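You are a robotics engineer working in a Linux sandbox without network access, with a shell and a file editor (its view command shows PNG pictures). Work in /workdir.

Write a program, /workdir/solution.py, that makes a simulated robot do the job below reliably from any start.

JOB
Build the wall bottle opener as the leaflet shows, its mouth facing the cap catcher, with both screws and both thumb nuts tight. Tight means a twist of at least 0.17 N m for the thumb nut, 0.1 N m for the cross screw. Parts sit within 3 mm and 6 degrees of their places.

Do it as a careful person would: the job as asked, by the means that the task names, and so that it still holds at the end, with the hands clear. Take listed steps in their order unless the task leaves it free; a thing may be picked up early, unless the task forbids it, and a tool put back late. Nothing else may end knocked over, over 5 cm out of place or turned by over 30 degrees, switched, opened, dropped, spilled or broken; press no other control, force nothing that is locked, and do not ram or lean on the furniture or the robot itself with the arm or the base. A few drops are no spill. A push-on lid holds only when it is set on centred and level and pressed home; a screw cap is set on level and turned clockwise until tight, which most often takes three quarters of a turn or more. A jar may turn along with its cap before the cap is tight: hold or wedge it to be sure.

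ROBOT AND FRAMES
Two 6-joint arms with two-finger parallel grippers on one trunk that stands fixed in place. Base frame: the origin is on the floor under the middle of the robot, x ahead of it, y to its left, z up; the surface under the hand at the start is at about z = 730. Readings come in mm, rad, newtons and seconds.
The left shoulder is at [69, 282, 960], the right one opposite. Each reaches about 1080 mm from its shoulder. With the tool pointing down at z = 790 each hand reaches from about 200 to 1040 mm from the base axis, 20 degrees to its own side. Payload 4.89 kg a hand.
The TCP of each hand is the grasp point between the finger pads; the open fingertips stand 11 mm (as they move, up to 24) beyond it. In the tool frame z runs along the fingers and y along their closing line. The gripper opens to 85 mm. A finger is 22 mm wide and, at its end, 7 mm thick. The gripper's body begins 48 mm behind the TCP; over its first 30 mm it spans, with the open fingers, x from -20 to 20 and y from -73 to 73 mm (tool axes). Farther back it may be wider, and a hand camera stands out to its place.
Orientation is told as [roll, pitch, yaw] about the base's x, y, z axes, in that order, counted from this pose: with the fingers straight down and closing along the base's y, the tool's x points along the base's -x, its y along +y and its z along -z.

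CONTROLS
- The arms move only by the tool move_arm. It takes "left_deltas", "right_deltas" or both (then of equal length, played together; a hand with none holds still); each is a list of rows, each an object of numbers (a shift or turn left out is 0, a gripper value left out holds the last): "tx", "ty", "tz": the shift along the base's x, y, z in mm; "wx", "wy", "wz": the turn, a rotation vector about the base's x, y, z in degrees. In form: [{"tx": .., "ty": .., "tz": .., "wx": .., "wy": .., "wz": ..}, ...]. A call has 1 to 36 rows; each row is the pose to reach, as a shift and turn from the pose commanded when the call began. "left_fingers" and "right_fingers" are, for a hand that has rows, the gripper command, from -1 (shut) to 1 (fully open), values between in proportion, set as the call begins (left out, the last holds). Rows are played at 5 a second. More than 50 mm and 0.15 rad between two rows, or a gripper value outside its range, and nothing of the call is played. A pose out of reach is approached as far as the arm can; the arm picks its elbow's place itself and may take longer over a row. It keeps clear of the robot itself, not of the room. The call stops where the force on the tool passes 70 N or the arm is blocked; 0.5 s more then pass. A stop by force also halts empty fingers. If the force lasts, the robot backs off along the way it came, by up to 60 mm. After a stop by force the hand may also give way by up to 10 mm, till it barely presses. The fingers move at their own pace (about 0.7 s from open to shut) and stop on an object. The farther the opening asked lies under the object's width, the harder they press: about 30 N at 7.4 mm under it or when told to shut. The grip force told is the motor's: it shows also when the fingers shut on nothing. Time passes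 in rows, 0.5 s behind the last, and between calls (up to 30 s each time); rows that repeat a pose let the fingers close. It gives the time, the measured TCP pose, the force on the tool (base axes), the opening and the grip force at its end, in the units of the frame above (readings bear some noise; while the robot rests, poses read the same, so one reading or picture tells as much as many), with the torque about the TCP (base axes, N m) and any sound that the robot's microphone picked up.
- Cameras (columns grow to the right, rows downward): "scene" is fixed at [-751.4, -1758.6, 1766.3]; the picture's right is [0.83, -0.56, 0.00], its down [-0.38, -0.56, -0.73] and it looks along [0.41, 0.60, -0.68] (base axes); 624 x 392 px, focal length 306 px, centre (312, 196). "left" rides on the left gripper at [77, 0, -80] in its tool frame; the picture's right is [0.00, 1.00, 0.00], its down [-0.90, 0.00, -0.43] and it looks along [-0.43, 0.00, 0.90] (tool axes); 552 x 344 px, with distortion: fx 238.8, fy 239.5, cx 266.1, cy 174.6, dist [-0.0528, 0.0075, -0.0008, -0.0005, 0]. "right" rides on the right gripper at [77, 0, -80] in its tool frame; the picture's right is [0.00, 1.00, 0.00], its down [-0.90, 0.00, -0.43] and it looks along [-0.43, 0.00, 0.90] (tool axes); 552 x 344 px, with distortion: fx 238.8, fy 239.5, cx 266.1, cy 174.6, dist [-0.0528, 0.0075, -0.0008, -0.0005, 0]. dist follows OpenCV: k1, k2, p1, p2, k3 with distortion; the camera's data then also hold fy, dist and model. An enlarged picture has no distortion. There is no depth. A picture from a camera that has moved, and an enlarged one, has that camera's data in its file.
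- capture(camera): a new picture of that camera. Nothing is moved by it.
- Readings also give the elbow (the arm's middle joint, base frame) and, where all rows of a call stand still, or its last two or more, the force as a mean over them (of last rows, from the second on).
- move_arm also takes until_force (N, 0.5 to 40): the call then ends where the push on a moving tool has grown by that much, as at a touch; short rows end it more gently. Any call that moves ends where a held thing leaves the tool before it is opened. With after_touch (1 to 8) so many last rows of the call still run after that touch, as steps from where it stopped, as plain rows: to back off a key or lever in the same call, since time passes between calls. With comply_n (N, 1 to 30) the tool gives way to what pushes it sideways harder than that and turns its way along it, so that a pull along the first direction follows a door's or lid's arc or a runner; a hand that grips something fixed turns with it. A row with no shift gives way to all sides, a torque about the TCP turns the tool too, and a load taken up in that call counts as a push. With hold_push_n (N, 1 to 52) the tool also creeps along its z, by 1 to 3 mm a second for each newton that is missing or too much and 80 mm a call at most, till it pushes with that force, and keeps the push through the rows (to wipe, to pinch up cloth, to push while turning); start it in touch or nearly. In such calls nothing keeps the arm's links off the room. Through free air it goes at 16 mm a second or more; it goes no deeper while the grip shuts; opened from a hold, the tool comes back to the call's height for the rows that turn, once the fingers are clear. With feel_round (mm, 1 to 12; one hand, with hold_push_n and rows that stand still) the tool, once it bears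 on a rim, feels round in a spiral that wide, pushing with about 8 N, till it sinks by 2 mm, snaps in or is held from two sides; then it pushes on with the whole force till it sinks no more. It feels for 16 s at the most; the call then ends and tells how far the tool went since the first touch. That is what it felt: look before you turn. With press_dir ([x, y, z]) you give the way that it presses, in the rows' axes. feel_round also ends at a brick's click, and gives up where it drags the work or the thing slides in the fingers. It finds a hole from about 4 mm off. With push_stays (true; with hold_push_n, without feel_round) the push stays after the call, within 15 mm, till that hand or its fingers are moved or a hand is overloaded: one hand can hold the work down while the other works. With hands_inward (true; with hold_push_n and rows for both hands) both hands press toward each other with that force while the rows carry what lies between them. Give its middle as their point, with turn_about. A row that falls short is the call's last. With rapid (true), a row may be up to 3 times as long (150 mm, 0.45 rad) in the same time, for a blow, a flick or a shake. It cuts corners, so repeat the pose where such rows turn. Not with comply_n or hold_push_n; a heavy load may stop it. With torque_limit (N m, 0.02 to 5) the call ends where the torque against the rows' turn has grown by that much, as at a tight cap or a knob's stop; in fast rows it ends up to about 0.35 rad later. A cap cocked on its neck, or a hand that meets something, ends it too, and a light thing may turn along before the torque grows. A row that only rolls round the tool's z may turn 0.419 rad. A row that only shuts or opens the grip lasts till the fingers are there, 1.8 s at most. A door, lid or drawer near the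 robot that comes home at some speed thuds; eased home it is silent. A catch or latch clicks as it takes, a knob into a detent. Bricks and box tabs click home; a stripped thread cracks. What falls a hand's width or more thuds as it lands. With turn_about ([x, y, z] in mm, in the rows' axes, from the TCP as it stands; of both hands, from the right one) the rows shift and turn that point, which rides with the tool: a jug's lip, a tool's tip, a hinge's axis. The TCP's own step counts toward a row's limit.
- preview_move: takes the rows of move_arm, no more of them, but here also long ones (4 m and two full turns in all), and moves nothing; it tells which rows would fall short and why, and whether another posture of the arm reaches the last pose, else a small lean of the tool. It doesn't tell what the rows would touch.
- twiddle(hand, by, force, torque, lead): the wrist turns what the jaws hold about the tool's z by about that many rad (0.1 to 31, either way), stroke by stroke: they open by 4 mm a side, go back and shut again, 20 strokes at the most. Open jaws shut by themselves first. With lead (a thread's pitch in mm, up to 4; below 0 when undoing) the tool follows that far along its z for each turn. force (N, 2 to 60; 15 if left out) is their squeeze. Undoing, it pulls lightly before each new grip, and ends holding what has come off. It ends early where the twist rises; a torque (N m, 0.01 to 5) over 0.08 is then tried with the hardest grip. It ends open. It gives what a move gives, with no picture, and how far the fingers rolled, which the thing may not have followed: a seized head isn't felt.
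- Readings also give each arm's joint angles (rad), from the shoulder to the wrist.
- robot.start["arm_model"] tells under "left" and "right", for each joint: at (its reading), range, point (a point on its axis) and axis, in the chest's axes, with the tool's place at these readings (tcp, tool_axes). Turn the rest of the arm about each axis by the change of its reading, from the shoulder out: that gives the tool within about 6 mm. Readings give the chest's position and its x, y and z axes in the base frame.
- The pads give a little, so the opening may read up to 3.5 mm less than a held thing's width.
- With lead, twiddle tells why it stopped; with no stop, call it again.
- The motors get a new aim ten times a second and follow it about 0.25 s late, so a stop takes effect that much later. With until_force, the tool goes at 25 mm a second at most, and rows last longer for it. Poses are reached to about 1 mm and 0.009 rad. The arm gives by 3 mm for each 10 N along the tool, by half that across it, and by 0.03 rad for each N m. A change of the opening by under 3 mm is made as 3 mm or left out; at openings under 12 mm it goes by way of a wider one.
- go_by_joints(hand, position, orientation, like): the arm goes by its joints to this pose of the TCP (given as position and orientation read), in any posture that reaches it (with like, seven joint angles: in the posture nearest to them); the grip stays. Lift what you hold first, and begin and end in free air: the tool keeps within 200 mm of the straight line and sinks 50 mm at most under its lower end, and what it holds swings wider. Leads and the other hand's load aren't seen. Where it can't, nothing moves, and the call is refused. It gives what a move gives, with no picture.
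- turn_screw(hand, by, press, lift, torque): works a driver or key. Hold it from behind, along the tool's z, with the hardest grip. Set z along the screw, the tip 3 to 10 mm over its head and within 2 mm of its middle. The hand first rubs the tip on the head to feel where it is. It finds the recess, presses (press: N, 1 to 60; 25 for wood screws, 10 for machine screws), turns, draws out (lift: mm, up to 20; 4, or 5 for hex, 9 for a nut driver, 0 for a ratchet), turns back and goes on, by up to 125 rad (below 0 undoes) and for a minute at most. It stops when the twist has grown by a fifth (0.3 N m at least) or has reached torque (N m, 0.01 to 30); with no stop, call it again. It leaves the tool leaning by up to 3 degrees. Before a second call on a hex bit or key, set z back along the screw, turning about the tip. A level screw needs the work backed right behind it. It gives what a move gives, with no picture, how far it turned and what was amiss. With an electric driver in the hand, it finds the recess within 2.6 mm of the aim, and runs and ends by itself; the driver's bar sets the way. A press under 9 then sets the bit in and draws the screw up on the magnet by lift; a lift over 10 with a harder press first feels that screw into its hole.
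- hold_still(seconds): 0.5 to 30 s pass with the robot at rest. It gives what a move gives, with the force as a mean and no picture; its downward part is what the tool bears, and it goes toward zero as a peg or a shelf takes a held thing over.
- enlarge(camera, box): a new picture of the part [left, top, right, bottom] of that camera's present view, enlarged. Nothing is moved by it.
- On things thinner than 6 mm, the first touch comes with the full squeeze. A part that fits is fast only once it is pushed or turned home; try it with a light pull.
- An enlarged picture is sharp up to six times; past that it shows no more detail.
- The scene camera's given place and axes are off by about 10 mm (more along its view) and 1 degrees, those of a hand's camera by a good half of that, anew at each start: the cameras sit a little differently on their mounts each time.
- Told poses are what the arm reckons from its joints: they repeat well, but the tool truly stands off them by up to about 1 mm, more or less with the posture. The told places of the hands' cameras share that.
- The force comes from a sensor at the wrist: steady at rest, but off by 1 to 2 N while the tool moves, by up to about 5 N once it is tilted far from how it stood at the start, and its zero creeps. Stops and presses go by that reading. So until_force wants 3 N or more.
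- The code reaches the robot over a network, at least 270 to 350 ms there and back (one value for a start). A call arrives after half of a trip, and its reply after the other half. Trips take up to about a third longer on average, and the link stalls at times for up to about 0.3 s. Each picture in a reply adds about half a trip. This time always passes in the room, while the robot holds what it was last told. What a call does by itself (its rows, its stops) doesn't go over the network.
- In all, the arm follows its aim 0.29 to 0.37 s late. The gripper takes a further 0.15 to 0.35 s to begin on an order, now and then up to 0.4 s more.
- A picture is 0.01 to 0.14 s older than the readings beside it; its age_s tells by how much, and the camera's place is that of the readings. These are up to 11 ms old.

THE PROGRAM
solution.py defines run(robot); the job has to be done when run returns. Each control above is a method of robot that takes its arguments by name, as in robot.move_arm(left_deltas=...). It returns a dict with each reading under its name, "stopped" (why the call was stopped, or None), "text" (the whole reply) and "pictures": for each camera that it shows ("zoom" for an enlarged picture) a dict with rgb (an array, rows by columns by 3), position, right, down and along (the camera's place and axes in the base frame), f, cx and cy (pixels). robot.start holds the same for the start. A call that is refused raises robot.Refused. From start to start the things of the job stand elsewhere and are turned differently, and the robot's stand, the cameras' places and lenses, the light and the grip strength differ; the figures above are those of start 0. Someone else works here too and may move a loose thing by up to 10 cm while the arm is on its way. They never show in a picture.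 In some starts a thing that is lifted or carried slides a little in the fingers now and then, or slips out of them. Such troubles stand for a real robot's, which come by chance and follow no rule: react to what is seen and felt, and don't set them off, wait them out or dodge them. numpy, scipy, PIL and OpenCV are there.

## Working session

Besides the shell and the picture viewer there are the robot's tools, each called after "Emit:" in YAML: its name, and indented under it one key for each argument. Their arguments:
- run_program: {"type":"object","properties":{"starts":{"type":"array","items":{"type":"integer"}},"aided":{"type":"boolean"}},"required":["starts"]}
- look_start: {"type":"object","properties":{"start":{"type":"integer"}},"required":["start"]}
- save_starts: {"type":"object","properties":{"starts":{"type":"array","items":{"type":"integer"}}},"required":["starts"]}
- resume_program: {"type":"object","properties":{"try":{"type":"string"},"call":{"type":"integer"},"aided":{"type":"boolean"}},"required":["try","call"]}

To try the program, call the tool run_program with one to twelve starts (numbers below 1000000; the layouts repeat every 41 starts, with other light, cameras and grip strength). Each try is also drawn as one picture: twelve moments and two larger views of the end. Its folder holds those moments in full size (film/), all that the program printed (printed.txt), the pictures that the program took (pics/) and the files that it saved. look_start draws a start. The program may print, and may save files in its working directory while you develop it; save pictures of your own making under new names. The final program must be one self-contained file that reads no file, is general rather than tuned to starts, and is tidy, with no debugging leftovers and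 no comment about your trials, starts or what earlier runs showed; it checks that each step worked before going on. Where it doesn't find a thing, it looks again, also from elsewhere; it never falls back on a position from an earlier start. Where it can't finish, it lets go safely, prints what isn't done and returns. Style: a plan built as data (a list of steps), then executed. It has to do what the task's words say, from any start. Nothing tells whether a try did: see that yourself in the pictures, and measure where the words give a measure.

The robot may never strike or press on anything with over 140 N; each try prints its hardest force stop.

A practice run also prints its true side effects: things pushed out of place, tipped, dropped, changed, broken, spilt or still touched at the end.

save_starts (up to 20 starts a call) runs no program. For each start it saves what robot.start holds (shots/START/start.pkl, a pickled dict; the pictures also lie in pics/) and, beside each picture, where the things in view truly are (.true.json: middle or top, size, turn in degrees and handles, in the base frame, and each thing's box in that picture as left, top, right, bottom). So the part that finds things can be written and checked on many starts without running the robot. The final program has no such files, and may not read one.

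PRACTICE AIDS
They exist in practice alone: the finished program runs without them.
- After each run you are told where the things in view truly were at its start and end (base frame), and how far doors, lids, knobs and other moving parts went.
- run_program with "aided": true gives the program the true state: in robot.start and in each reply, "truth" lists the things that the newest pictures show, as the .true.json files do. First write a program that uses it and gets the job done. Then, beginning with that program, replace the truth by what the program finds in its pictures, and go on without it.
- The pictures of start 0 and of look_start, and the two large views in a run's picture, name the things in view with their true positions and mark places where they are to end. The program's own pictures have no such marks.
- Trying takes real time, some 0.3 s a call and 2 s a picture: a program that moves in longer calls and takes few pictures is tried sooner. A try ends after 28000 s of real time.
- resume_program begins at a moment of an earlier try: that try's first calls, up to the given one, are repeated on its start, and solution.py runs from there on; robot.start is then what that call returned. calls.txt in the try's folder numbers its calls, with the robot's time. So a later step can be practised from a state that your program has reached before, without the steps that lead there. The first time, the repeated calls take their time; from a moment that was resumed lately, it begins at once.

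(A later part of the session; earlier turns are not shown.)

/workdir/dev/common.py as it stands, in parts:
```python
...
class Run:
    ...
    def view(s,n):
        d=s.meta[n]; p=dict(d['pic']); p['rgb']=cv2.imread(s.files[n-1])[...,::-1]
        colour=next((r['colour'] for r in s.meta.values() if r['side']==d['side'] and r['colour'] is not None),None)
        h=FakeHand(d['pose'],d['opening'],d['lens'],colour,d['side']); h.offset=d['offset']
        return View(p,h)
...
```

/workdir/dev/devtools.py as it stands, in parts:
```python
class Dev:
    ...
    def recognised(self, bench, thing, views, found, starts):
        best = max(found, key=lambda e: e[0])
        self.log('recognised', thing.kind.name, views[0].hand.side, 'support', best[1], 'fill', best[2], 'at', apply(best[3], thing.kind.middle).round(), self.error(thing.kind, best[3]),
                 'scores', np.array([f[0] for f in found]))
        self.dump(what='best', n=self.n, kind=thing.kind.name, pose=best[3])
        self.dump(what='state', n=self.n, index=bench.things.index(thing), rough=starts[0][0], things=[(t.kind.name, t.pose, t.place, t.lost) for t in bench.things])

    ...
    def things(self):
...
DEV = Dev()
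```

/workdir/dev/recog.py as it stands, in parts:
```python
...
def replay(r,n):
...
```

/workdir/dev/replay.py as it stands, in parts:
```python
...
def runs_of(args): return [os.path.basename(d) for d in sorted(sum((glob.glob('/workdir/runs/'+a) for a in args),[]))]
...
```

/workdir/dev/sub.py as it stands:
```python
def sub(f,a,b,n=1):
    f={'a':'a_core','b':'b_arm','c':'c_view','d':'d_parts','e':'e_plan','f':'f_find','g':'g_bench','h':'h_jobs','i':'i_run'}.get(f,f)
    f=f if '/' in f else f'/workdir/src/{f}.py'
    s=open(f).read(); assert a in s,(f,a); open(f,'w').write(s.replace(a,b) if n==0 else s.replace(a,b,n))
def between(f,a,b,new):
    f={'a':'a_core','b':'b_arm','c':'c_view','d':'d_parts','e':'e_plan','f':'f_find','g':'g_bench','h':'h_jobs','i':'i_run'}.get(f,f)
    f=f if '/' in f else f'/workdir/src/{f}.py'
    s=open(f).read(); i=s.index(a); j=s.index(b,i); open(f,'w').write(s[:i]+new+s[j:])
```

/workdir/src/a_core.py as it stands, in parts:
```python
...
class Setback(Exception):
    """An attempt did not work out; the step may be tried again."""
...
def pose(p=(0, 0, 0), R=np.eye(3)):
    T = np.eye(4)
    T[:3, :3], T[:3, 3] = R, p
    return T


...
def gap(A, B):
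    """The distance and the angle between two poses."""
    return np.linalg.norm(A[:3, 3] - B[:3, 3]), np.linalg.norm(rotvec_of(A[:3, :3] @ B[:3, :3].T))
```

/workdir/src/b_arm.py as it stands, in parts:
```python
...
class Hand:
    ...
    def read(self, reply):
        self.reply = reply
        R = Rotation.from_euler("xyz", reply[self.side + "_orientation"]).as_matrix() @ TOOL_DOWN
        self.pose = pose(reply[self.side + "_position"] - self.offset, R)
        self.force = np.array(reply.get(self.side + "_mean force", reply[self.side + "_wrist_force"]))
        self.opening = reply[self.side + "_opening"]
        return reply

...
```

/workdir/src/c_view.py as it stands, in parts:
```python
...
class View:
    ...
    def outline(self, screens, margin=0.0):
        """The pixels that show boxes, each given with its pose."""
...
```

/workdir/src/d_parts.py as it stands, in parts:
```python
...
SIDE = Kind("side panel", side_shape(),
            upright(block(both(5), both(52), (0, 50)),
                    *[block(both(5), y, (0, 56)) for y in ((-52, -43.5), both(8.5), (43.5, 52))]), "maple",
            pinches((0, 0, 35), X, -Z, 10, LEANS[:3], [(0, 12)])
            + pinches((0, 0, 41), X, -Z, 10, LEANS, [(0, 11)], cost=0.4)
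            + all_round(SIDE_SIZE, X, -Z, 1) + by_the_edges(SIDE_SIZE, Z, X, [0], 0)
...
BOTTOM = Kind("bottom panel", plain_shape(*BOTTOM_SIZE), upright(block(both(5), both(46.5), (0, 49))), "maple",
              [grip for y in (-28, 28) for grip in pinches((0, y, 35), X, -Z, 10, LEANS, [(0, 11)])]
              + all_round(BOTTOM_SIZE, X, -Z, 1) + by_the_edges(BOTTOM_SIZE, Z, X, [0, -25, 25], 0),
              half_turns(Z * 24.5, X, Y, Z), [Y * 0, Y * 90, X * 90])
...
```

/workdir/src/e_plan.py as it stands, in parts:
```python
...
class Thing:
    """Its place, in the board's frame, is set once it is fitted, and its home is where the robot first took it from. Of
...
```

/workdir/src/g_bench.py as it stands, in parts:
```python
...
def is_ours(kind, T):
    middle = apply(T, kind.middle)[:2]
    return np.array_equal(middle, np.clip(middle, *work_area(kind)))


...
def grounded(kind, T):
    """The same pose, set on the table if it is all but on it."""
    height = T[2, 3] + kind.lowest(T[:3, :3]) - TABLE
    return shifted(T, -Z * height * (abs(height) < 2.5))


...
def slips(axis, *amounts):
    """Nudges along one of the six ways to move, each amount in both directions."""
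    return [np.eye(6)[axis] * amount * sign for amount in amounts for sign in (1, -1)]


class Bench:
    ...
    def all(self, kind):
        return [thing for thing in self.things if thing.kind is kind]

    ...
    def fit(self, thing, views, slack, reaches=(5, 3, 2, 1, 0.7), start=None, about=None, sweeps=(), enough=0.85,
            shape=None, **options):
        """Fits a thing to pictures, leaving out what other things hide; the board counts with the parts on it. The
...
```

```bash
cd /workdir && sed -n 288,414p src/g_bench.py
```

```text
        thing.lost = not sightings

    def whereabouts(self, thing):
        """Where a thing may be: where it was, round about there, or anywhere on the table."""
        kind, last = thing.kind, thing.middle
        if not thing.lost:
            yield thing.pose
        thing.lost, reach = True, 200 + kind.radius
        views = self.look_at(np.r_[last[:2], TABLE], 300 + kind.radius)
        round_about = last[:2] - reach, last[:2] + reach
        yield from (guesses[0].pose for guesses in self.sightings(thing, views, round_about)[:3])
        yield from (guesses[0].pose for guesses in self.sightings(thing, self.overview())[:6])

    def inspect(self, thing, hints=()):
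        """Finds just how a loose thing lies. Hints are further poses in which it may be."""
        tried, best = [], (0, None)
        for T in self.whereabouts(thing):
            middle = apply(T, thing.kind.middle)
            if sum(np.linalg.norm(middle - p) < 8 for p in tried) < 2:
                tried.append(middle)
                best = max(best, self.recognise(thing, T, hints), key=lambda result: result[0])
                if best[0] > (0.7 if thing.kind is BOARD else 0.47):
                    break
        if best[0] < 0.35:
            raise Setback(f"the {thing.kind.name} is not to be found")
        thing.pose, thing.lost = level(best[1]) if thing.kind.turned else best[1], False

    def recognise(self, thing, rough, hints):
        """Looks closely at a thing that is thought to lie at a rough pose: how well it shows there, and in which
        pose."""
        kind, middle = thing.kind, apply(rough, thing.kind.middle)
        views = self.look_at(middle, 2 * kind.radius + 40, thing)
        if not views:
            return 0, rough
        known = self.standing(thing)
        for other in known:
            if other.place is None and np.linalg.norm(other.middle - middle) < other.kind.radius + kind.radius + 25:
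                seen = self.fit(other, views, (1.5, 1.5, 0, 0, 0, 1), (3, 2, 1, 0.7))
                other.pose = seen.pose if seen.support > 0.5 and seen.count > 30 else other.pose
                if other is self.board:
                    self.align(views)
        search = Search(kind, views, self.standing(thing), self.parts_on(thing))
        relief, reach = Relief(known), kind.radius + 15
        guesses = sum(search.guesses(relief, middle[:2] - reach, middle[:2] + reach, loose=kind is not BOARD)[:2], [])
        most = max([guess.area for guess in guesses] + [0.2 * kind.radius ** 2])
        guesses = [guess for guess in guesses if guess.area > 0.6 * most]
        starts = [(T, True) for T in (grounded(kind, rough), *hints)
                  if np.linalg.norm(apply(T, kind.middle) - middle) < reach]
        for resting, count in ((True, 9), (False, 3)):
            starts += [(guess.pose, resting) for guess in guesses if (guess.rest is not None) == resting][:count]
        reaches = np.clip(kind.radius / 5, 2.5, 6) * vec(1, 0.7, 0.45, 0.3, 0.2) + 0.15

        def judge(start, resting, sweeps=()):
            slack = (4, 4, 0.5, 0, 0, 15) if resting else (4, 4, 4, 10, 10, 15)
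            about = flat(*apply(start, kind.middle), yaw_of(start))
            seen = self.fit(thing, views, slack, reaches, start, about, sweeps)
            T = shifted(seen.pose, Z * resting * (start[2, 3] - seen.pose[2, 3]))
            area, fill = search.cover(T, views)
            sunk = T[2, 3] + kind.lowest(T[:3, :3]) < TABLE - 2.5
            floats = relief.above(apply(T, kind.skin), 1) > 2.5
            hinted = kind.turned and any(sits_at(kind, T, hint) for hint in hints)
            merit = seen.support + 0.5 * min(area / most, 1.2) + 0.07 * resting + 0.15 * hinted - sunk - 0.3 * floats
            return merit, seen.support, fill, T, resting

        found = [judge(*start) for start in starts]
        *_, T, resting = max(found, key=lambda entry: entry[0])
        sweeps = [slips(0, *reaches[0] * np.arange(1, 2 + kind.radius // 45)), slips(1, reaches[0])]
        found += [judge(spun(kind, T, 180), resting), judge(T, resting, sweeps)]
        _, support, fill, T, _ = max(found, key=lambda entry: entry[0])
        DEV.recognised(self, thing, views, found, starts)  # DEV
        return support * (is_ours(kind, T) and (fill > 0.1 or support > 0.7)), grounded(kind, T)

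    def calibrate(self, hand, first):
        """Finds how the camera sits on its hand, from pictures of the board from several sides, and how far the hand
        stands off from the table's height or from where the first hand has seen the board."""
        board = self.board
        middle = board.middle * vec(1, 1, 0) + Z * (TABLE + 150)
        while not hand.reaches(pose(middle + Z * 90, tool_axes(hand.heading(middle))), 10):
            middle += 10 * unit((hand.base - middle) * vec(1, 1, 0))
        heading, views = hand.heading(middle), []
        for lift, yaw, lean in ((90, 0, 0), (0, -110, 0), (0, 0, 22), (0, 110, 0)):
            T = pose(middle + Z * lift - 2 * lean * along(heading), tool_axes(heading + yaw, lean, heading))
            self.travel(hand, T, MAX_OPENING)
            views.append(hand.look(apply(board.pose, Z * BOARD_TOP), 270))
        support, T, lens_error = 0, board.pose, pose()
        for attempt in range(60):
            x, y, yaw, *shift = DICE.normal(0, 5 * (attempt > 1), 6) * (1 + 3 * (attempt % 3 == 0), 1, 1, 1, 1, 1)
            for view in views:
                view.frame = view.tool @ CAMERA_MOUNT @ pose(lens_error[:3, 3] / 2 + shift)
            seen = self.fit(board, views, (6, 6, 0.2, 0, 0, 5), (10, 8, 6, 4, 3, 2, 2, 1.5, 1, 0.7, 0.7),
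                            T @ flat(x, y, TABLE - T[2, 3], yaw / 3 + 180 * (first and attempt % 4 == 1)),
                            lens_slack=(6, 6, 9, 0.7, 0.7, 0.7))
            if seen.support > support:
                support, T, lens_error = seen.support, seen.pose, inv(views[0].tool @ CAMERA_MOUNT) @ views[0].frame
            if support > 0.9:
                break
        offset = Z * (T[2, 3] - TABLE) if first else T[:3, 3] - board.pose[:3, 3]
        DEV.log("lens", hand.side, support, attempt + 1, lens_error[:3, 3], rotvec_of(lens_error[:3, :3]), offset)  # DEV
        if support < 0.8 or np.linalg.norm(offset) > 6:
            raise Setback("the board is not where it was seen")
        hand.lens_error, hand.offset = lens_error, hand.offset + offset
        hand.pose, hand.aim, board.pose = shifted(hand.pose, -offset), shifted(hand.aim, -offset), shifted(T, -offset)

    # Taking and putting down

    def free_spots(self, kind, count=3):
        """Places on the table that both hands reach and that have the most room round them."""
        room = cv2.distanceTransform((self.relief().heights <= TABLE).astype(np.uint8), cv2.DIST_L2, 3)
        spots = [(room[tuple((vec(x, y) - MAP_CORNER).astype(int))], vec(x, y))
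                 for x in range(500, 801, 20) for y in range(-340, 341, 20)]
        chosen = []
        for _, p in sorted(spots, key=lambda s: 0.1 * np.linalg.norm(s[1] - (600, 0)) - min(s[0], kind.radius + 100)):
            if len(chosen) < count and all(np.linalg.norm(p - q) > 160 for q in chosen):
                chosen.append(p)
        return chosen

    def stops(self, kind):
        """Poses in which a thing can be let go on the table, each with the pose in which it then lies."""
        stops = []
        for spot in self.free_spots(kind):
            for tilt, rest in [(rest, rest) for rest in kind.rests] + [(tilt, kind.rests[0]) for tilt in kind.topples]:
                for heading in [0] if kind.spins(tilt) else range(0, 360, 45):
                    T = kind.lying(turn(Z * heading) @ turn(tilt), *spot)
                    stops.append((T, T if tilt is rest else kind.lying(turn(Z * heading) @ turn(rest), *spot)))
        relief = self.relief()
        return [stop for stop in stops if relief.at(apply(stop[0], kind.skin), 8).max() <= TABLE] or stops
```

```bash
cd /workdir && sed -n 1,100p src/h_jobs.py; grep -n "def seat_part" -A45 src/h_jobs.py
```

```text
# ---------------------------------------------------------------------------------------------------------------------
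# The jobs
# ---------------------------------------------------------------------------------------------------------------------

FAR_SIDE, KEEP_OUT = (vec(840, -560), vec(1180, 520)), vec(900, 490)
SCREW_TORQUE, NUT_TORQUE = 0.18, 0.25
SCREW_TRAVEL, NUT_TRAVEL = 6.2, STUD_TOP - SLAT_TOP


@dataclass
class Recess:
    """An opening that a part's foot has to enter: the height of its rim over the part's place, the foot's half sizes,
    the tilts that put one corner ahead along x and y, the height at which the part counts as in, and the corners that
    may lead."""
    rim: float
    half: tuple
    tilts: tuple
    inside: float = 0.0
    corners: tuple = ((1, 1), (1, -1), (-1, 1), (-1, -1))


@dataclass(eq=False)
class Step:
    """What to do and how to tell that it is done. For a part: its place in the board's frame, the recesses that it
    enters, and how far above its place it may stand till it is screwed down. The work can go on without a step that is
    not vital."""
    text: str
    do: object
    done: object
    kind: Kind = None
    place: np.ndarray = None
    recesses: tuple = ()
    travel: float = 0.0
    vital: bool = True

    def goals(self, bench):
        heights = np.linspace(self.travel, 0, 4 if self.travel else 1)
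        return [shifted(bench.board.pose @ self.place, Z * height) for height in heights]


def find_leaflets(bench, views):
    """Paper is much like the table in colour, so the leaflet has to show both its colour and its edges. That of the
    next workplace stands in line with it, and the hands keep out of all the room that it may take."""
    def settled(T):
        return bench.fit(Thing(LEAFLET, T), views, (8, 8, 0, 0, 0, 3), (12, 8, 5, 3, 2))

    search, fits = Search(LEAFLET, views, bench.standing()), []
    for guesses in search.guesses(bench.relief(), *FAR_SIDE, loose=False)[:3]:
        line = settled(guesses[0].pose).pose @ np.array([pose(Y * y) for y in range(-400, 401, 5)])
        fits.append(settled(line[search.likeness(line, views)[0].argmax()]))
    poses = [seen.pose for seen in sorted(fits, key=lambda seen: -seen.support * search.cover(seen.pose, views)[0])[:1]]
    front = poses[0][0, 3] - 15 if poses else KEEP_OUT[0]
    return [Thing(LEAFLET, T) for T in poses + [flat(front, KEEP_OUT[1] + 210, TABLE)]]


def survey(bench, _):
    """Finds the board, sets both cameras right by it, and then finds everything else."""
    def add(kind, needed=True):
        thing = Thing(kind, pose(MEETING), lost=True)
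        bench.spot(thing, views)
        if needed or not thing.lost:
            bench.things.append(thing)
        return thing

    bench.things = []
    views = bench.overview()
    if add(BOARD).lost:
        raise Setback("the backboard is not to be seen")
    bench.things += find_leaflets(bench, views)
    for hand in bench.hands[::-1]:
        bench.calibrate(hand, first=hand is bench.hands[-1])
    for view in views:
        view.mount()
    bench.things = [bench.board]
    bench.things += find_leaflets(bench, views)
    rack = add(RACK, needed=False)
    for kind in (SIDE, SIDE, BOTTOM) if rack.lost else ():
        add(kind)
    if not rack.lost:
        bench.things += panels_in(bench, rack, views)
    for kind in (NUT_BOARD, SCREW_BLOCK):
        add(kind, needed=False)
    for kind in (OPENER, SLAT, SLAT, NUT, NUT):
        add(kind)
    bench.inspect(add(DRIVER))
    for kind in (SCREW, SCREW):
        add(kind)
    bench.surveyed = True
    DEV.surveyed(bench)  # DEV


def panels_in(bench, rack, views):
    """The three panels in their rack; the bottom is the one that best fits the smaller outline."""
    slots = [rack.pose @ pose((x, 0, RACK_FLOOR)) for x in RACK_SLOTS]
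    fits = [[bench.fit(Thing(kind, T), views, (2, 2, 0, 0, 0, 2)) for kind in (SIDE, BOTTOM)] for T in slots]
    odd = np.argmax([bottom.support - side.support for side, bottom in fits])
    return [Thing(BOTTOM, bottom.pose) if i == odd else Thing(SIDE, side.pose) for i, (side, bottom) in enumerate(fits)]

320:def seat_part(bench, step):
321-    """Slats that are in the way are taken off first."""
322-    for slat in bench.all(SLAT):
323-        if slat.place is not None:
324-            slat.place = None
325-            bench.move_aside(slat)
326-    hand = pick(bench, step)
327-    if hand:
328-        for recess in step.recesses:
329-            press_in(bench, hand, step.place, recess)
330-        leave(bench, step, hand)
331-
332-
333-def lay_slat(bench, step):
334-    hand = pick(bench, step)
335-    if hand:
336-        lower(bench, hand, step.place, STUD_TOP - NOTCH_FLOOR, twist=1.0)
337-        leave(bench, step, hand)
338-
339-
340-def set_screw(bench, step):
341-    hand = pick(bench, step)
342-    if hand:
343-        lower(bench, hand, shifted(step.place, Z * step.travel), FLANGE + 0.5)
344-        leave(bench, step, hand)
345-
346-
347-def take_driver(bench):
348-    """Gets the driver into the fingers, from behind, of a hand that reaches the screws. The other hand gives it that
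349-    way, holding it by its collar."""
350-    if not bench.holder(DRIVER):
351-        for least in (8, 2, 2, None):
352-            spares = np.array([[driving_spare(bench, hand.mate)] for hand in bench.hands])
353-            if least and spares.max() < least:
354-                draw_board_near(bench, X * POCKET_X, min(18 - spares.max(), 35))
355-        costs = np.where(spares >= 0, np.maximum(24 - spares, 0) / 4, np.inf) + DRIVER.unfit
356-        bench.hand_over(bench.fetch(bench.all(DRIVER)[0], lambda _: costs), DRIVER_BUTT)
357-    return bench.holder(DRIVER)
358-
359-
360-def put_driver_down(bench):
361-    hand = bench.holder(DRIVER)
362-    if hand:
363-        home = hand.load.thing.home
364-        costs, _ = holds(bench.relief(), hand.mate, home, DRIVER, DRIVER_COLLAR)
365-        grips = [grip for grip, cost in zip(DRIVER_COLLAR, costs) if cost <= costs.min() + 0.3]
```

```bash
cd /workdir && sed -n 154,320p src/h_jobs.py; grep -n "class Thing" -A32 src/*.py | cut -d- -f3- | head -50
```

```text
def aim_at(bench, hand, place, rim):
    sight(bench, hand, place, pose(Z * (rim + 10)))
    hand.settle(bench.board.pose @ place @ pose(Z * (rim + 4)) @ inv(hand.load.held))


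def over(bench, hand, place):
    """The load's pose, counted from its place."""
    return inv(bench.board.pose @ place) @ hand.pose @ hand.load.held


def highest(bench, hand, place, height=0.0):
    """How far the load's highest corner is above a height over its place. Close to that the load is looked at, for it
    may have tilted in the fingers."""
    if over(bench, hand, place)[2, 3] < height + 3:
        bench.check_load(hand)
    corners = hand.load.thing.kind.corners
    return (apply(over(bench, hand, place), corners) - corners)[:, 2].max() - height


def back_off(bench, hand, place, height):
    hand.move(shifted(hand.pose, Z * max(height - over(bench, hand, place)[2, 3], 3)), step=6)


def corner_first(bench, hand, place, recess, choice):
    """Lowers one corner of the load into a recess, pushes it sideways into the recess's corner and levels the load.
    Tells whether the hand had the room and the reach for that."""
    margin, dipped = 1.8, recess.rim - 1.8

    def tilted(signs, share, outward, height):
        corner = vec(*(signs * recess.half), 0)
        R = turn(share * vec(-signs[1] * recess.tilts[1], signs[0] * recess.tilts[0], 0))
        return pose(corner + vec(*(outward * signs * np.sign(recess.tilts)), height), R) @ pose(-corner)

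    def tools(*poses):
        return np.array([bench.board.pose @ place @ T @ inv(hand.load.held) for T in poses])

    def ease_of(signs):
        ends = tools(tilted(signs, 1, 0, recess.rim + 75), tilted(signs, 1, 0, dipped))
        room = bench.relief().room(hand, ends, hand.opening, hand.opening).min()
        possible = hand.reaches(ends).all() and room > 1
        return 100 * possible + 10 * hand.reaches(ends, 20).all() - ends[0, 2, 2] + min(room, 10) / 10

    corners = [signs for signs in sorted(vec(*recess.corners), key=ease_of, reverse=True) if ease_of(signs) > 100]
    if not corners:
        return False
    signs = corners[choice % len(corners)]
    sight(bench, hand, place, tilted(signs, 1, -margin, recess.rim + 9))
    path = [tilted(signs, 1, -margin, dipped + h) for h in (7, 4, 2, 0.5, 0, 0)]
    path += [tilted(signs, 1, margin * s, dipped) for s in (-0.5, 0, 0.5, 1, 1)]
    path += [tilted(signs, 1 - s, margin, dipped - s * min(recess.rim / 3, 3)) for s in np.linspace(0.125, 1, 8)]
    path += [tilted(signs, 0, margin * s, recess.inside + h) for s, h in ((0.8, 0), (0.4, -1.5), (0, -1.5), (0, -1.5))]
    path = list(tools(*path))
    hand.play(hand.between(hand.aim, path[0], 6, 4) + path[1:], pressing=True, until_force=25)
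    return True


def press_in(bench, hand, place, recess):
    """Gets the load into a close recess, by turns corner first and straight down, till it is seen to be in all
    round."""
    def is_in():
        top = highest(bench, hand, place, recess.inside)
        DEV.log("press_in", hand.load.thing.kind.name, recess.rim, attempt, "highest", top, "at", over(bench, hand, place)[:3, 3], "force", hand.force)  # DEV
        return top < max(2.6, (recess.rim - recess.inside) / 2)

    for attempt in range(10):
        if attempt % 2 or not corner_first(bench, hand, place, recess, attempt // 2):
            aim_at(bench, hand, place, recess.rim)
            hand.feel(-Z * (recess.rim - recess.inside + 6.5), 4, step=1.5)
        if is_in():
            return
        hand.wiggle(1.5 + 0.5 * (attempt // 2 % 3), 0.8)
        hand.feel(-Z * (over(bench, hand, place)[2, 3] - recess.inside + 2.5), 4, step=1.5)
        if is_in():
            return
        back_off(bench, hand, place, recess.rim + 9)
    raise Setback(f"the {hand.load.thing.kind.name} would not go in")


def lower(bench, hand, place, rim, twist=0.0):
    """Lowers the load from over the rim of a hole or the top of a stud, and wiggles it till it is down."""
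    for _ in range(3):
        aim_at(bench, hand, place, rim)
        for width in (1.2, 1.8, 2.4, None):
            hand.feel(-Z * (over(bench, hand, place)[2, 3] + 3.5), 4, step=2.5)
            DEV.log("lower", hand.load.thing.kind.name, "at", over(bench, hand, place)[:3, 3], "force", hand.force)  # DEV
            down = over(bench, hand, place)[2, 3] < 1.8
            if down and (hand.load.thing.kind.turned or highest(bench, hand, place) < 3.2):
                return
            if width:
                hand.wiggle(width, twist)
        back_off(bench, hand, place, rim + 10)
    raise Setback(f"the {hand.load.thing.kind.name} would not go in")


def pick(bench, step):
    """Takes up a part for a step and tells with which hand; None if the part is found to be in its place."""
    put_driver_down(bench)
    kind = step.kind
    loose = [thing for thing in bench.all(kind) if thing.place is None]
    thing = min(loose, key=lambda thing: (not thing.lost, thing.home is None, thing.middle[0]))

    def finish(relief, spare=5):
        return hold_costs(relief, bench.hands, step.goals(bench)[0], kind, hardness=2, spare=spare)[0] + kind.unfit

    for spare in (20 if bench.stuck else 5, 5, 5):
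        if np.isinf(finish(bench.relief(thing), spare)).all():
            draw_board_near(bench, step.place[:3, 3], 18)
    goals = step.goals(bench)
    hand = bench.fetch(thing, finish, goals)
    if hand is None:
        thing.place = shifted(step.place, Z * step.travel)
    elif bench.face(hand, goals[:1], hardness=2) is None:
        raise Setback(f"the {kind.name} sits badly in the fingers")
    return hand


def confirm(bench, step, thing):
    """Looks whether a part is in its place, and tells how far above it; if it is not, the part counts as loose
    again."""
    bench.update()
    place, thing.place = thing.place, None
    views = bench.look_at(thing.middle, 2 * thing.kind.radius + 70)
    if not views:
        raise Setback(f"no hand can look at the {thing.kind.name}")
    if see_board(bench, views):
        bench.align(views)
    goals, reaches = step.goals(bench), (2, 1.5, 1, 0.6) if thing.kind.turned else (4, 3, 2, 1, 0.7)
    fits = [bench.fit(thing, views, (2, 2, 2, 4, 4, 4), reaches, goal) for goal in goals]
    seen = max(fits, key=lambda seen: seen.support * seen.count)
    DEV.confirmed(bench, thing, seen, goals)  # DEV
    thing.pose = seen.pose
    shows = seen.support >= (0.3 if thing.kind.turned else 0.5)
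    if not (shows and any(sits_at(thing.kind, seen.pose, goal) for goal in goals)):
        raise Setback(f"the {thing.kind.name} is not in its place")
    thing.place = place
    return (apply(seen.pose, thing.kind.middle) - apply(goals[-1], thing.kind.middle))[2]


def leave(bench, step, hand):
    thing = hand.load.thing
    bench.let_go(hand, 7)
    thing.place = shifted(step.place, Z * step.travel)
    confirm(bench, step, thing)


def is_fitted(bench, step):
    return bench.fitted(step.kind, step.place) is not None


def is_tight(bench, step):
    return is_fitted(bench, step) and bench.fitted(step.kind, step.place).tight


def take_stock(bench, _):
    """Looks at the board and, if it has been knocked aside, at each part that nothing holds on it yet."""
    views = bench.look_at(bench.board.middle, 340)
    if not (views and see_board(bench, views)):
        bench.inspect(bench.board)
        for step in (step for step in PLAN[::-1] if step.kind and is_fitted(bench, step)):
            if step.kind is NUT or is_tight(bench, step):
                break
            with suppress(Setback):
                confirm(bench, step, bench.fitted(step.kind, step.place))
    bench.upset = False


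def seat_part(bench, step):
src/e_plan.py:12:class Thing:
    """Its place, in the board's frame, is set once it is fitted, and its home is where the robot first took it from. Of
    a lost thing the pose is only where it last was."""
    kind: Kind
    pose: np.ndarray
    place: np.ndarray = None
    home: np.ndarray = None
    lost: bool = False
    tight: bool = False

    @property
    def middle(self):
        return apply(self.pose, self.kind.middle)

    @property
    def boxes(self):
        return [(self.pose @ T, box) for T, box in self.kind.bulk]


FINGER = np.r_[skin(block(both(11), (0, 7), (-7, 0)), 5), skin(block(both(11), (0, 14), (-38, -7)), 6)]
KNUCKLE = np.r_[skin(block(both(14), (0, 26), (-52, -39)), 13), skin(block(both(20), (0, 30), (-72, -58)), 14)]
BODY = np.concatenate(
    [skin(box, 18) for box in (block(both(20), both(68), (-98, -66)), block((-57, -30), both(18), (-125, -83)),
                               block((60, 99), both(14), (-118, -83)))]
    + [[39 * along(a) + z * Z for a in range(0, 360, 24) for z in range(-205, -99, 21)]])
BALL = 48 * unit(np.array([p for p in itertools.product((-1, 0, 1), (-1, 0, 1), (-1, 0)) if any(p)], float))


def carried(poses, points):
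    return points @ np.swapaxes(poses[:, :3, :3], 1, 2) + poses[:, None, :3, 3]


class Relief:
```

```bash
cd /workdir && sed -n 360,496p src/h_jobs.py; cat dev/build.sh; cat dev/replay.py
```

```text
def put_driver_down(bench):
    hand = bench.holder(DRIVER)
    if hand:
        home = hand.load.thing.home
        costs, _ = holds(bench.relief(), hand.mate, home, DRIVER, DRIVER_COLLAR)
        grips = [grip for grip, cost in zip(DRIVER_COLLAR, costs) if cost <= costs.min() + 0.3]
        bench.lay(bench.hand_over(hand, grips), home)
        bench.inspect(bench.all(DRIVER)[0])


def driver_is_back(bench, _):
    return not bench.holder(DRIVER) and all(
        driver.home is None or not driver.lost and angle_between(driver.pose[:3, 2], driver.home[:3, 2]) < 20
        and np.linalg.norm(driver.middle - apply(driver.home, DRIVER.middle)) < 25 for driver in bench.all(DRIVER))


def return_driver(bench, step):
    driver = bench.all(DRIVER)[0]
    put_driver_down(bench)
    if not driver_is_back(bench, step):
        home = driver.home
        hand = bench.fetch(driver, lambda relief: hold_costs(relief, bench.hands, home, DRIVER)[0], [home])
        if hand:
            bench.lay(hand, home)
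            bench.inspect(driver)


def find_tip(bench, hand, point):
    """Finds how the driver sits in the hand that has it over the board: by that hand's camera, which cannot tell how it
    leans toward itself, and by the other hand's camera from the side."""
    watcher, driver = hand.mate, hand.load.thing
    if not bench.watch(hand, point + Z * 70):
        raise Setback(f"the {watcher.side} hand cannot watch the screwdriver")
    wide, side = watcher.look(bench.board.middle - Z * 20, 260), watcher.look(apply(driver.pose, Z * 60), 140)
    bench.align([wide])
    side.frame = wide.frame
    views = [hand.look(apply(driver.pose, Z * 20), 70), side]
    rough = bench.fit(driver, views, (1.5, 0.7, 2, 1, 1.5, 0), (3, 2, 1.5, 1, 0.7), about=hand.pads,
                      sweeps=[slips(3, 1.5, 3, 4.5), slips(4, 1.5, 3, 4.5, 6), slips(2, 4, 8, 12)], enough=0.75)
    seen = bench.fit(driver, views, (0.5, 0.3, 0.5, 0.5, 0.5, 0), (2, 1.5, 1, 0.6), rough.pose, hand.pads,
                     shape=SHAFT_SHAPE, sweeps=[slips(3, 0.8), slips(4, 0.8)], enough=0.75)
    DEV.tip(hand, rough, seen)  # DEV
    if max(rough.support, seen.support) < 0.35:
        raise Setback("the screwdriver's tip is not to be seen")
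    hand.load.held = inv(hand.pose) @ seen.pose


def poise(bench, hand, point):
    """Brings the driver's tip to a point in the board's frame, with the tool upright."""
    def tool(lift):
        tip = apply(bench.board.pose, point + Z * lift)
        R = tool_axes(hand.heading(tip))
        return pose(tip - R @ hand.load.held[:3, 3], R)

    for _ in range(3):
        if gap(tool(24), hand.aim)[0] > 30:
            bench.travel(hand, tool(24))
        else:
            hand.move(tool(24))
        if see_board(bench, [hand.look(apply(bench.board.pose, point), 200)]):
            find_tip(bench, hand, apply(bench.board.pose, point))
            hand.move(tool(24))
            hand.move(tool(5), step=8)
            return hand.settle(tool(0))
        bench.inspect(bench.board)
    raise Setback("the board is not where it was seen")


def drive_screw(bench, step):
    """Turns a screw till it twists back and the driver's tip is as low as the head of a screw that is home."""
    screw, hand, idle = bench.fitted(SCREW, step.place), take_driver(bench), 0
    for _ in range(10):
        to_go = screw.place[2, 3] - step.place[2, 3]
        poise(bench, hand, apply(step.place, Z * (SCREW_LENGTH + 7 + to_go * 0.8)))
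        x, y, crept = hand.load.held[:3, 3] - Z * DRIVER_BUTT[0].tool[2, 3]
        if np.hypot(x, y) > (6 if idle else 11) or not -15 < crept < 6:
            bench.hand_over(bench.hand_over(hand, DRIVER_COLLAR[:2]), DRIVER_BUTT)
            continue
        reply = hand.use("turn_screw", by=80, press=10, lift=4, torque=SCREW_TORQUE)
        DEV.log("turn_screw", "tip", over(bench, hand, step.place)[:3, 3], "held", hand.load.held[:3, 3], DEV.said(reply))  # DEV
        above_head = over(bench, hand, step.place)[2, 3] - SCREW_LENGTH
        screw.tight = "twist" in (reply["stopped"] or "") and -2.5 < above_head < 7.3
        screw.place = shifted(step.place, Z * (0 if screw.tight else max(to_go - reply["turned"] / (2 * np.pi), 0)))
        hand.move(shifted(hand.aim, Z * 24), step=8)
        if screw.tight:
            return
        idle = idle + 1 if reply["turned"] < 2 else 0
        if idle == 3:
            break
    put_driver_down(bench)
    confirm(bench, step, screw)
    raise Setback("the screw would not go tight")


def offer_nut(bench, hand, step):
    """Sets the nut that is held on the top of its stud."""
    aim_at(bench, hand, step.place, step.travel)
    held = hand.load.held
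    if np.hypot(*apply(held, NUT.middle)[:2]) > 2 or angle_between(held[:3, 2], -Z) > 5:
        raise Setback("the thumb nut sits badly in the fingers")
    hand.feel(-Z * 9, 3.5, step=2)
    DEV.log("nut at", over(bench, hand, step.place)[:3, 3], "held", held[:3, 3], angle_between(held[:3, 2], -Z))  # DEV
    hand.load.thing.place, hand.load = shifted(step.place, Z * step.travel), None


def reach_for_nut(bench, step):
    """Brings a hand's open fingers round a nut that is on its stud."""
    nut = bench.fitted(NUT, step.place)
    place = shifted(step.place, Z * max(confirm(bench, step, nut), 0))
    costs, tools = hold_costs(bench.relief(nut), bench.hands, bench.board.pose @ place, NUT)
    h, g = np.unravel_index((costs + NUT.unfit).argmin(), costs.shape)
    hand, on_board = bench.hands[h], inv(bench.board.pose) @ tools[h, g]
    bench.travel(hand, shifted(tools[h, g], Z * 35), 40)
    see_board(bench, [hand.look(nut.middle, 200)])
    hand.settle(shifted(bench.board.pose @ on_board, Z * 16))
    hand.feel(-Z * 16)
    return hand


def fit_nut(bench, step):
    hand = None if is_fitted(bench, step) else pick(bench, step)
    if hand:
        offer_nut(bench, hand, step)
    else:
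        hand = reach_for_nut(bench, step)
    for _ in range(5):
        reply = hand.use("twiddle", by=25, lead=1.0, torque=NUT_TORQUE)
        DEV.log("twiddle", hand.opening, DEV.said(reply))  # DEV
        if reply["stopped"] or hand.opening < 25:
            break
    hand.fingers(40)
    hand.move(shifted(hand.aim, Z * 35), step=12)
    nut = bench.fitted(NUT, step.place)
    height = confirm(bench, step, nut)
    if height > 3.2 or "torque" not in (reply["stopped"] or ""):
        raise Setback("the thumb nut is not tight")
    nut.place, nut.tight = step.place, True
#!/bin/bash
cd /workdir; cat src/*.py dev/devtools.py "$@" > solution.py; python3 -m py_compile solution.py
"""Helpers to rebuild the bench at a moment of a try."""
__name__='x'
import sys
args=sys.argv[1:]; sys.argv=['x']
exec(open('/workdir/dev/planall.py').read())
import re
rb=Rb(); rb.start=pickle.load(open('/workdir/shots/0/start.pkl','rb'))
DEV.log=lambda *a:None; DEV.dump=lambda **k:None
def runs_of(args): return [os.path.basename(d) for d in sorted(sum((glob.glob('/workdir/runs/'+a) for a in args),[]))]
def true_board(r,n):
    for k in (n,n-1,n+1,n-2):
        t=[t for t in (r.meta.get(k,{}).get('truth') or []) if t['name']=='oak backboard']
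        if t: return flat(*t[0]['centre'][:2],TABLE,t[0]['yaw']),t[0]['tilt']
    return None,None
def bench_at(r,n):
    things,st=r.things(n); b=Bench(rb); b.things=things; b.state=st
    T,_=true_board(r,n)
    if T is not None: b.board.pose=T
    b.update(); DEV.latest=r.meta[n]['truth'] or []
    return b
def lines(name,pattern):
    L=open(f'/workdir/runs/{name}/log.txt').read().split('\n')
    for i,l in enumerate(L):
        m=re.match(r'\[\d+s v(\d+)\]\s+'+pattern,l)
        if m: yield int(m[1]),m,L[i+1],l
```

```bash
cd /workdir && cp -r src old/src_ctx13a && cat > /tmp/e1.py <<'EOF'
exec(open('/workdir/dev/sub.py').read())
sub('h','''    fits = [[bench.fit(Thing(kind, T), views, (2, 2, 0, 0, 0, 2)) for kind in (SIDE, BOTTOM)] for T in slots]
''','''    fits = [[bench.fit(Thing(kind, T), views, (2, 3, 0, 0, 0, 2), about=T, sweeps=[slips(1, 5, 10), slips(0, 4)])
             for kind in (SIDE, BOTTOM)] for T in slots]
''')
sub('g','''        DEV.recognised(self, thing, views, found, starts)  # DEV
        return support * (is_ours(kind, T) and (fill > 0.1 or support > 0.7)), grounded(kind, T)
''','''        DEV.recognised(self, thing, views, found, starts)  # DEV
        if kind is SIDE:
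            self.tell_from_bottom(thing, views, T)
        return support * (is_ours(kind, T) and (fill > 0.1 or support > 0.7)), grounded(kind, T)

    def tell_from_bottom(self, side, views, T):
        """What was taken for a side panel trades places with the bottom panel if it shows that one's outline."""
        as_side, as_bottom = (self.fit(side, views, (2, 4, 0.5, 0, 0, 3), (4, 3, 2, 1, 0.7), T, T, [slips(1, 5, 10)],
                                       shape=kind.shape) for kind in (SIDE, BOTTOM))
        bottom = self.all(BOTTOM)[0]
        elsewhere = bottom.place is None and (bottom.lost or gap(bottom.pose, as_bottom.pose)[0] > 12)
        if elsewhere and as_bottom.support > max(as_side.support + 0.25, 0.6) and is_ours(BOTTOM, as_bottom.pose):
            side.pose, side.lost, bottom.pose, bottom.lost = bottom.pose, bottom.lost, as_bottom.pose, False
            raise Setback("the panel that was looked at is the bottom, not a side")
''')
EOF
python3 /tmp/e1.py && dev/build.sh && python3 dev/names.py | grep -v "unused local"; for f in src/*.py; do awk 'length>120 && !/# DEV$/ {print FILENAME":"NR}' $f; done; grep -n "RACK_SLOTS" src/d_parts.py; ls runs | tail -14
cat > dev/tpanel3.py <<'EOF'
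exec(open('/workdir/dev/replay.py').read())
for name in runs_of(args):
    r=Run(name); k=0
    for row in r.rows:
        if row['what']=='state' and 'index' in row and row['things'][row['index']][0]=='side panel':
            k+=1
            if k>3: break
            n=row['n']; b=Bench(rb); b.things=[Thing(KINDS[k],T,place,lost=lost) for k,T,place,lost in row['things']]
            views=[r.view(n-1),r.view(n)]; th=b.things[row['index']]; best=r.get('best',n)
            if not best: continue
            T=best[0]['pose']
            try:
                b.tell_from_bottom(th,views,T); print(name,n,'side')
            except Setback as e:
                print(name,n,e,[(t.kind.name,t.pose[:3,3].round(1),t.lost) for t in b.things if t.kind in (SIDE,BOTTOM)])
EOF
time python3 dev/tpanel3.py '032*'
```

```text
unused globals ['SIDE_X', 'run']
unused methods []
unread attrs ['calls']
unknown attrs ['NAMES']
long lines 21
231:RACK_FLOOR, RACK_SLOTS = 8.0, (-48.0, 0.0, 48.0)
293:            [box_coat("maple", upright(*[block((x - 5, x + 5), both(50), (38, 59)) for x in RACK_SLOTS]), 12)])
031_start172
031_start173
032_start174
032_start175
032_start176
032_start177
032_start178
032_start179
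032_start180
032_start181
032_start182
032_start183
032_start184
032_start185
032_start174 97 side
032_start174 108 side
032_start175 93 side
032_start175 104 side
032_start176 98 side
032_start176 109 side
032_start177 101 side
032_start177 112 side
032_start178 119 side
032_start178 130 side
032_start179 103 side
032_start179 114 side
032_start180 120 side
032_start180 131 side
032_start181 121 side
032_start181 132 side
032_start182 114 side
032_start182 133 side
032_start183 106 the panel that was looked at is the bottom, not a side [('side panel', array([ 648.6, -297.5,  738. ]), False), ('bottom panel', array([ 646.5, -394. ,  737.3]), False), ('side panel', array([ 647.1, -345.8,  738. ]), False)]
032_start183 123 the panel that was looked at is the bottom, not a side [('side panel', array([ 648.6, -297.5,  738. ]), False), ('bottom panel', array([ 667.1, -146.1,  743.2]), False), ('side panel', array([ 647.1, -345.8,  738. ]), False)]
032_start183 127 the panel that was looked at is the bottom, not a side [('side panel', array([ 648.6, -297.5,  738. ]), False), ('bottom panel', array([ 666.7, -145.9,  743.9]), False), ('side panel', array([ 647.1, -345.8,  738. ]), False)]
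032_start184 102 side
032_start184 113 side
032_start185 109 side
032_start185 120 side
real	0m7.810s
user	0m7.666s
sys	0m0.154s
```

```bash
cd /workdir && cat src/a_core.py src/b_arm.py | grep -v '# DEV$'
```

```text
"""Builds the wall bottle opener: opener, screws, catcher panels, slats and thumb nuts, in the leaflet's order."""
import itertools
from collections import Counter
from contextlib import suppress
from dataclasses import dataclass, field
from functools import cached_property

import cv2
import numpy as np
from numpy.linalg import inv
from scipy import ndimage
from scipy.spatial.transform import Rotation

# ---------------------------------------------------------------------------------------------------------------------
# Poses (4 x 4 matrices, mm and degrees)
# ---------------------------------------------------------------------------------------------------------------------

TABLE = 730.0
X, Y, Z = np.eye(3)
TOOL_DOWN = np.diag([-1.0, 1.0, -1.0])


class Setback(Exception):
    """An attempt did not work out; the step may be tried again."""


def vec(*values):
    return np.array(values, float)


def unit(v):
    return v / np.maximum(np.linalg.norm(v, axis=-1, keepdims=True), 1e-12)


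def dot(a, b):
    return (a * b).sum(-1)


def wrap(angle, period=360.0):
    return (angle + period / 2) % period - period / 2


def along(heading):
    return vec(np.cos(np.radians(heading)), np.sin(np.radians(heading)), 0)


def heading_of(v):
    return np.degrees(np.arctan2(v[1], v[0]))


def angle_between(a, b):
    return np.degrees(np.arccos(np.clip(unit(a) @ unit(b), -1, 1)))


def turn(rotvec):
    return Rotation.from_rotvec(rotvec, degrees=True).as_matrix()


def rotvec_of(R):
    return Rotation.from_matrix(R).as_rotvec(degrees=True)


def swing(a, b):
    """The least rotation that takes direction a to direction b."""
    return turn(unit(np.cross(a, b)) * angle_between(a, b))


def pose(p=(0, 0, 0), R=np.eye(3)):
    T = np.eye(4)
    T[:3, :3], T[:3, 3] = R, p
    return T


def flat(x, y, z, yaw=0.0):
    return pose((x, y, z), turn(Z * yaw))


def apply(T, points):
    return np.asarray(points, float) @ T[:3, :3].T + T[:3, 3]


def shifted(T, shift):
    """A pose, or a stack of them, moved by a shift or by a stack of shifts."""
    change = np.zeros(np.shape(shift)[:-1] + (4, 4))
    change[..., :3, 3] = shift
    return T + change


def yaw_of(T):
    return heading_of(T[:3, 0])


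def tool_axes(yaw=0.0, lean=0.0, toward=0.0):
    """Fingers down and turned by yaw, then leaned so that they point toward a heading."""
    return turn(-lean * along(toward + 90)) @ turn(Z * yaw) @ TOOL_DOWN


def gap(A, B):
    """The distance and the angle between two poses."""
    return np.linalg.norm(A[:3, 3] - B[:3, 3]), np.linalg.norm(rotvec_of(A[:3, :3] @ B[:3, :3].T))


# ---------------------------------------------------------------------------------------------------------------------
# Arms
# ---------------------------------------------------------------------------------------------------------------------

UPPER_ARM, FOREARM, WRIST_SIDE, WRIST_LINK, WRIST_TO_TCP = 425.0, 392.0, 134.0, 100.0, 242.0
MAX_OPENING = 85.0
CAMERA_MOUNT = pose((77, 0, -80), np.column_stack([Y, unit(vec(-0.9027, 0, -0.4303)), unit(vec(-0.4303, 0, 0.9027))]))


def fingertip(opening):
    """How far the fingertips stand beyond the TCP."""
    return np.interp(opening, [0, 12, 25, 42, 64, 85], [24.3, 24.2, 23.5, 21.6, 17.4, 11.0])


class Hand:
    """One arm with its gripper and camera."""

    def __init__(self, robot, side):
        self.robot, self.side = robot, side
        self.sign = 1 if side == "left" else -1
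        self.base = np.array(robot.start["chest position"]) + robot.start["arm_model"][side]["point"][0]
        self.lens_error, self.offset, self.table_colour = np.eye(4), np.zeros(3), None
        self.load, self.mate = None, None
        self.read(robot.start)
        self.aim = self.pose

    def read(self, reply):
        self.reply = reply
        R = Rotation.from_euler("xyz", reply[self.side + "_orientation"]).as_matrix() @ TOOL_DOWN
        self.pose = pose(reply[self.side + "_position"] - self.offset, R)
        self.force = np.array(reply.get(self.side + "_mean force", reply[self.side + "_wrist_force"]))
        self.opening = reply[self.side + "_opening"]
        return reply

    @property
    def pads(self):
        """The tool's axes at the point where the fingers pinch their load."""
        return self.pose @ pose(Z * (fingertip(self.load.grip.width) - 6))

    def wrist(self, T):
        """For tool poses: the wrist's middle, the way that the arm heads, and the link that leads to the wrist."""
        middle = T[..., :3, 3] - WRIST_TO_TCP * T[..., :3, 2]
        x, y, _ = np.moveaxis(middle - self.base, -1, 0)
        heading = np.arctan2(y, x) + self.sign * np.arcsin(WRIST_SIDE / np.maximum(np.hypot(x, y), WRIST_SIDE))
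        ahead = np.stack([np.cos(heading), np.sin(heading), 0 * heading], -1)
        return middle, ahead, unit(np.cross(T[..., :3, 2], np.cross(Z, ahead)))

    def roll(self, T):
        link = self.wrist(T)[2]
        return np.degrees(np.arctan2(-dot(T[..., :3, 1], link), -dot(T[..., :3, 0], link)))

    def heading(self, point):
        """The yaw at which the wrist is not rolled, with the fingers down at a point."""
        return heading_of(self.wrist(pose(point, TOOL_DOWN))[1])

    def reaches(self, T, spare=0.0):
        """Whether the joints allow a pose, with the hand clear of its own forearm, the trunk and the other arm."""
        middle, ahead, link = self.wrist(T)
        forearm_end = middle - WRIST_LINK * link - self.base
        stretch = np.hypot(dot(forearm_end, ahead), forearm_end[..., 2])
        bend = np.degrees(np.arctan2(link[..., 2], dot(link, ahead)))
        sideways = self.sign * dot(T[..., :3, 2], np.cross(Z, ahead))
        trunk = 290 + 0.3 * np.maximum(-self.sign * middle[..., 1] - 220, 0)
        return ((270 + spare < stretch) & (stretch < UPPER_ARM + FOREARM - 6 - spare) & (-60 < bend) & (bend < 100)
                & (-0.95 < sideways) & (sideways < 0.77 - spare / 400) & (middle[..., 0] > trunk + spare)
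                & (np.abs(self.roll(T)) < 170 - spare / 2))

    def between(self, A, B, step=45.0, angle_step=8.0):
        """Poses from A to B on a straight line; the hand rolls the way that its wrist allows."""
        lean = rotvec_of(swing(A[:3, 2], B[:3, 2]))
        twist = rotvec_of((turn(lean) @ A[:3, :3]).T @ B[:3, :3])[2]
        shift = B[:3, 3] - A[:3, 3]
        untwisted = pose(B[:3, 3], turn(lean) @ A[:3, :3])
        roll = self.roll(A) + wrap(self.roll(untwisted) - self.roll(A))
        twist -= 360 * round((self.roll(B) - (roll - twist)) / 360)
        angle = np.hypot(np.linalg.norm(lean), twist)
        count = max(1, int(np.ceil(max(np.linalg.norm(shift) / step, angle / angle_step))))
        return [pose(A[:3, 3] + s * shift, turn(s * lean) @ A[:3, :3] @ turn(Z * s * twist))
                for s in np.arange(1, count + 1) / count]

    def play(self, poses, opening=None, pressing=False, **options):
        """One call of move_arm through these poses. A hand that falls short of them aims from where it is, unless it is
        meant to be pressing on something. Fingers that close further at a touch have lost their load, and are opened
        before they lift what they have caught instead."""
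        before, touching = self.opening, opening is None and (pressing or "until_force" in options)
        rows = [dict(zip(("tx", "ty", "tz", "wx", "wy", "wz"),
                         map(float, np.r_[T[:3, 3] - self.aim[:3, 3], rotvec_of(T[:3, :3] @ self.aim[:3, :3].T)])))
                for T in poses]
        options[self.side + "_deltas"] = rows
        if opening is not None:
            options[self.side + "_fingers"] = float(np.clip(2 * opening / MAX_OPENING - 1, -1, 1))
        reply = self.read(self.robot.move_arm(**options))
        distance, angle = gap(self.pose, poses[-1])
        self.aim = self.pose if reply["stopped"] or not pressing and (distance > 1.5 or angle > 1) else poses[-1]
        for hand in (self, self.mate):
            if hand.load and f"({hand.side} hand): the held thing left" in (reply["stopped"] or ""):
                hand.lose()
        if self.load and touching and self.opening < before - 4:
            self.lose(falls=False)
        return reply

    def lose(self, falls=True):
        load, self.load = self.load, None
        load.thing.pose, load.thing.lost = self.pose @ load.held, falls
        self.fingers(load.grip.width + 10)
        raise Setback(f"the {load.thing.kind.name} slipped out of the fingers")

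    def follow(self, path, opening=None):
        """Follows poses through free air, and checks that the hand got there."""
        while path:
            count = next((i for i, T in enumerate(path[:36]) if gap(T, self.aim)[1] > 160), 36)
            end = path[:count][-1]
            reply = self.play(path[:count], opening)
            if not reply["stopped"] and 1.5 < gap(self.pose, end)[0] < 40:
                reply = self.play(self.between(self.aim, end, 10))
            distance, angle = gap(self.pose, end)
            if reply["stopped"] or distance > 4 or angle > 3:
                raise Setback(f"the {self.side} hand fell short by {distance:.0f} mm ({reply['stopped']})")
            path, opening = path[count:], None

    def move(self, goal, opening=None, step=25.0):
        self.follow(self.between(self.aim, goal, step), opening)

    def approach(self, goal, step):
        """Moves to a pose among other things, and goes back if it touches one."""
        start = self.aim
        if self.play(self.between(start, goal, step), until_force=9)["stopped"]:
            self.move(start)
            raise Setback(f"the {self.side} hand met something on its way")

    def settle(self, goal):
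        """Moves to a pose close by, and aims off once if the hand misses it sideways."""
        self.move(goal)
        miss = (goal[:3, 3] - self.pose[:3, 3]) * vec(1, 1, 0)
        if np.linalg.norm(miss) > 0.65:
            self.play([shifted(self.aim, 0.7 * miss)])

    def wiggle(self, width, twist):
        """Presses down lightly and circles outward, so that the load drops into a hole close by."""
        start, k = self.pose, np.arange(26)
        shifts = [width * min(0.3 + i / 25, 1) * along(55 * i) - Z * min(0.5 + i / 10, 1.4) for i in k]
        path = [pose(start[:3, 3] + shift, turn(Z * twist * np.sin(0.65 * i)) @ start[:3, :3])
                for i, shift in zip(k, shifts)]
        self.play(path + [shifted(start, -Z * 1.4)], pressing=True)

    def feel(self, shift, force=4.0, step=4.0):
        """Moves by a shift or till it touches something, and tells whether it did."""
        return bool(self.play(self.between(self.aim, shifted(self.aim, shift), step), until_force=force)["stopped"])

    def fingers(self, opening):
        self.play([self.aim], opening, pressing=True)

    def use(self, skill, **arguments):
        reply = self.read(getattr(self.robot, skill)(hand=self.side, **arguments))
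        self.aim = self.pose
        return reply

    def look(self, point=None, span=None):
        """An enlarged picture that shows a span of mm round a point, or all that the fingers leave free."""
        box = vec(106, 4, 426, 204)
        if point is not None:
            lens = self.robot.start["pictures"][self.side]
            size = vec(*lens["rgb"].shape[1::-1])
            p = apply(inv(self.pose @ CAMERA_MOUNT @ self.lens_error), point)
            half = size * np.clip(span * lens["f"] / p[2] / size[1], 1 / 6, 1) / 2
            middle = np.clip(lens["f"] * p[:2] / p[2] + (lens["cx"], lens["cy"]), half, size - half)
            box = np.r_[middle - half, middle + half]
        reply = self.robot.enlarge(camera=self.side, box=[int(v) for v in box])
        view = View(reply["pictures"]["zoom"], self)
        self.pose = view.tool
        return view
```

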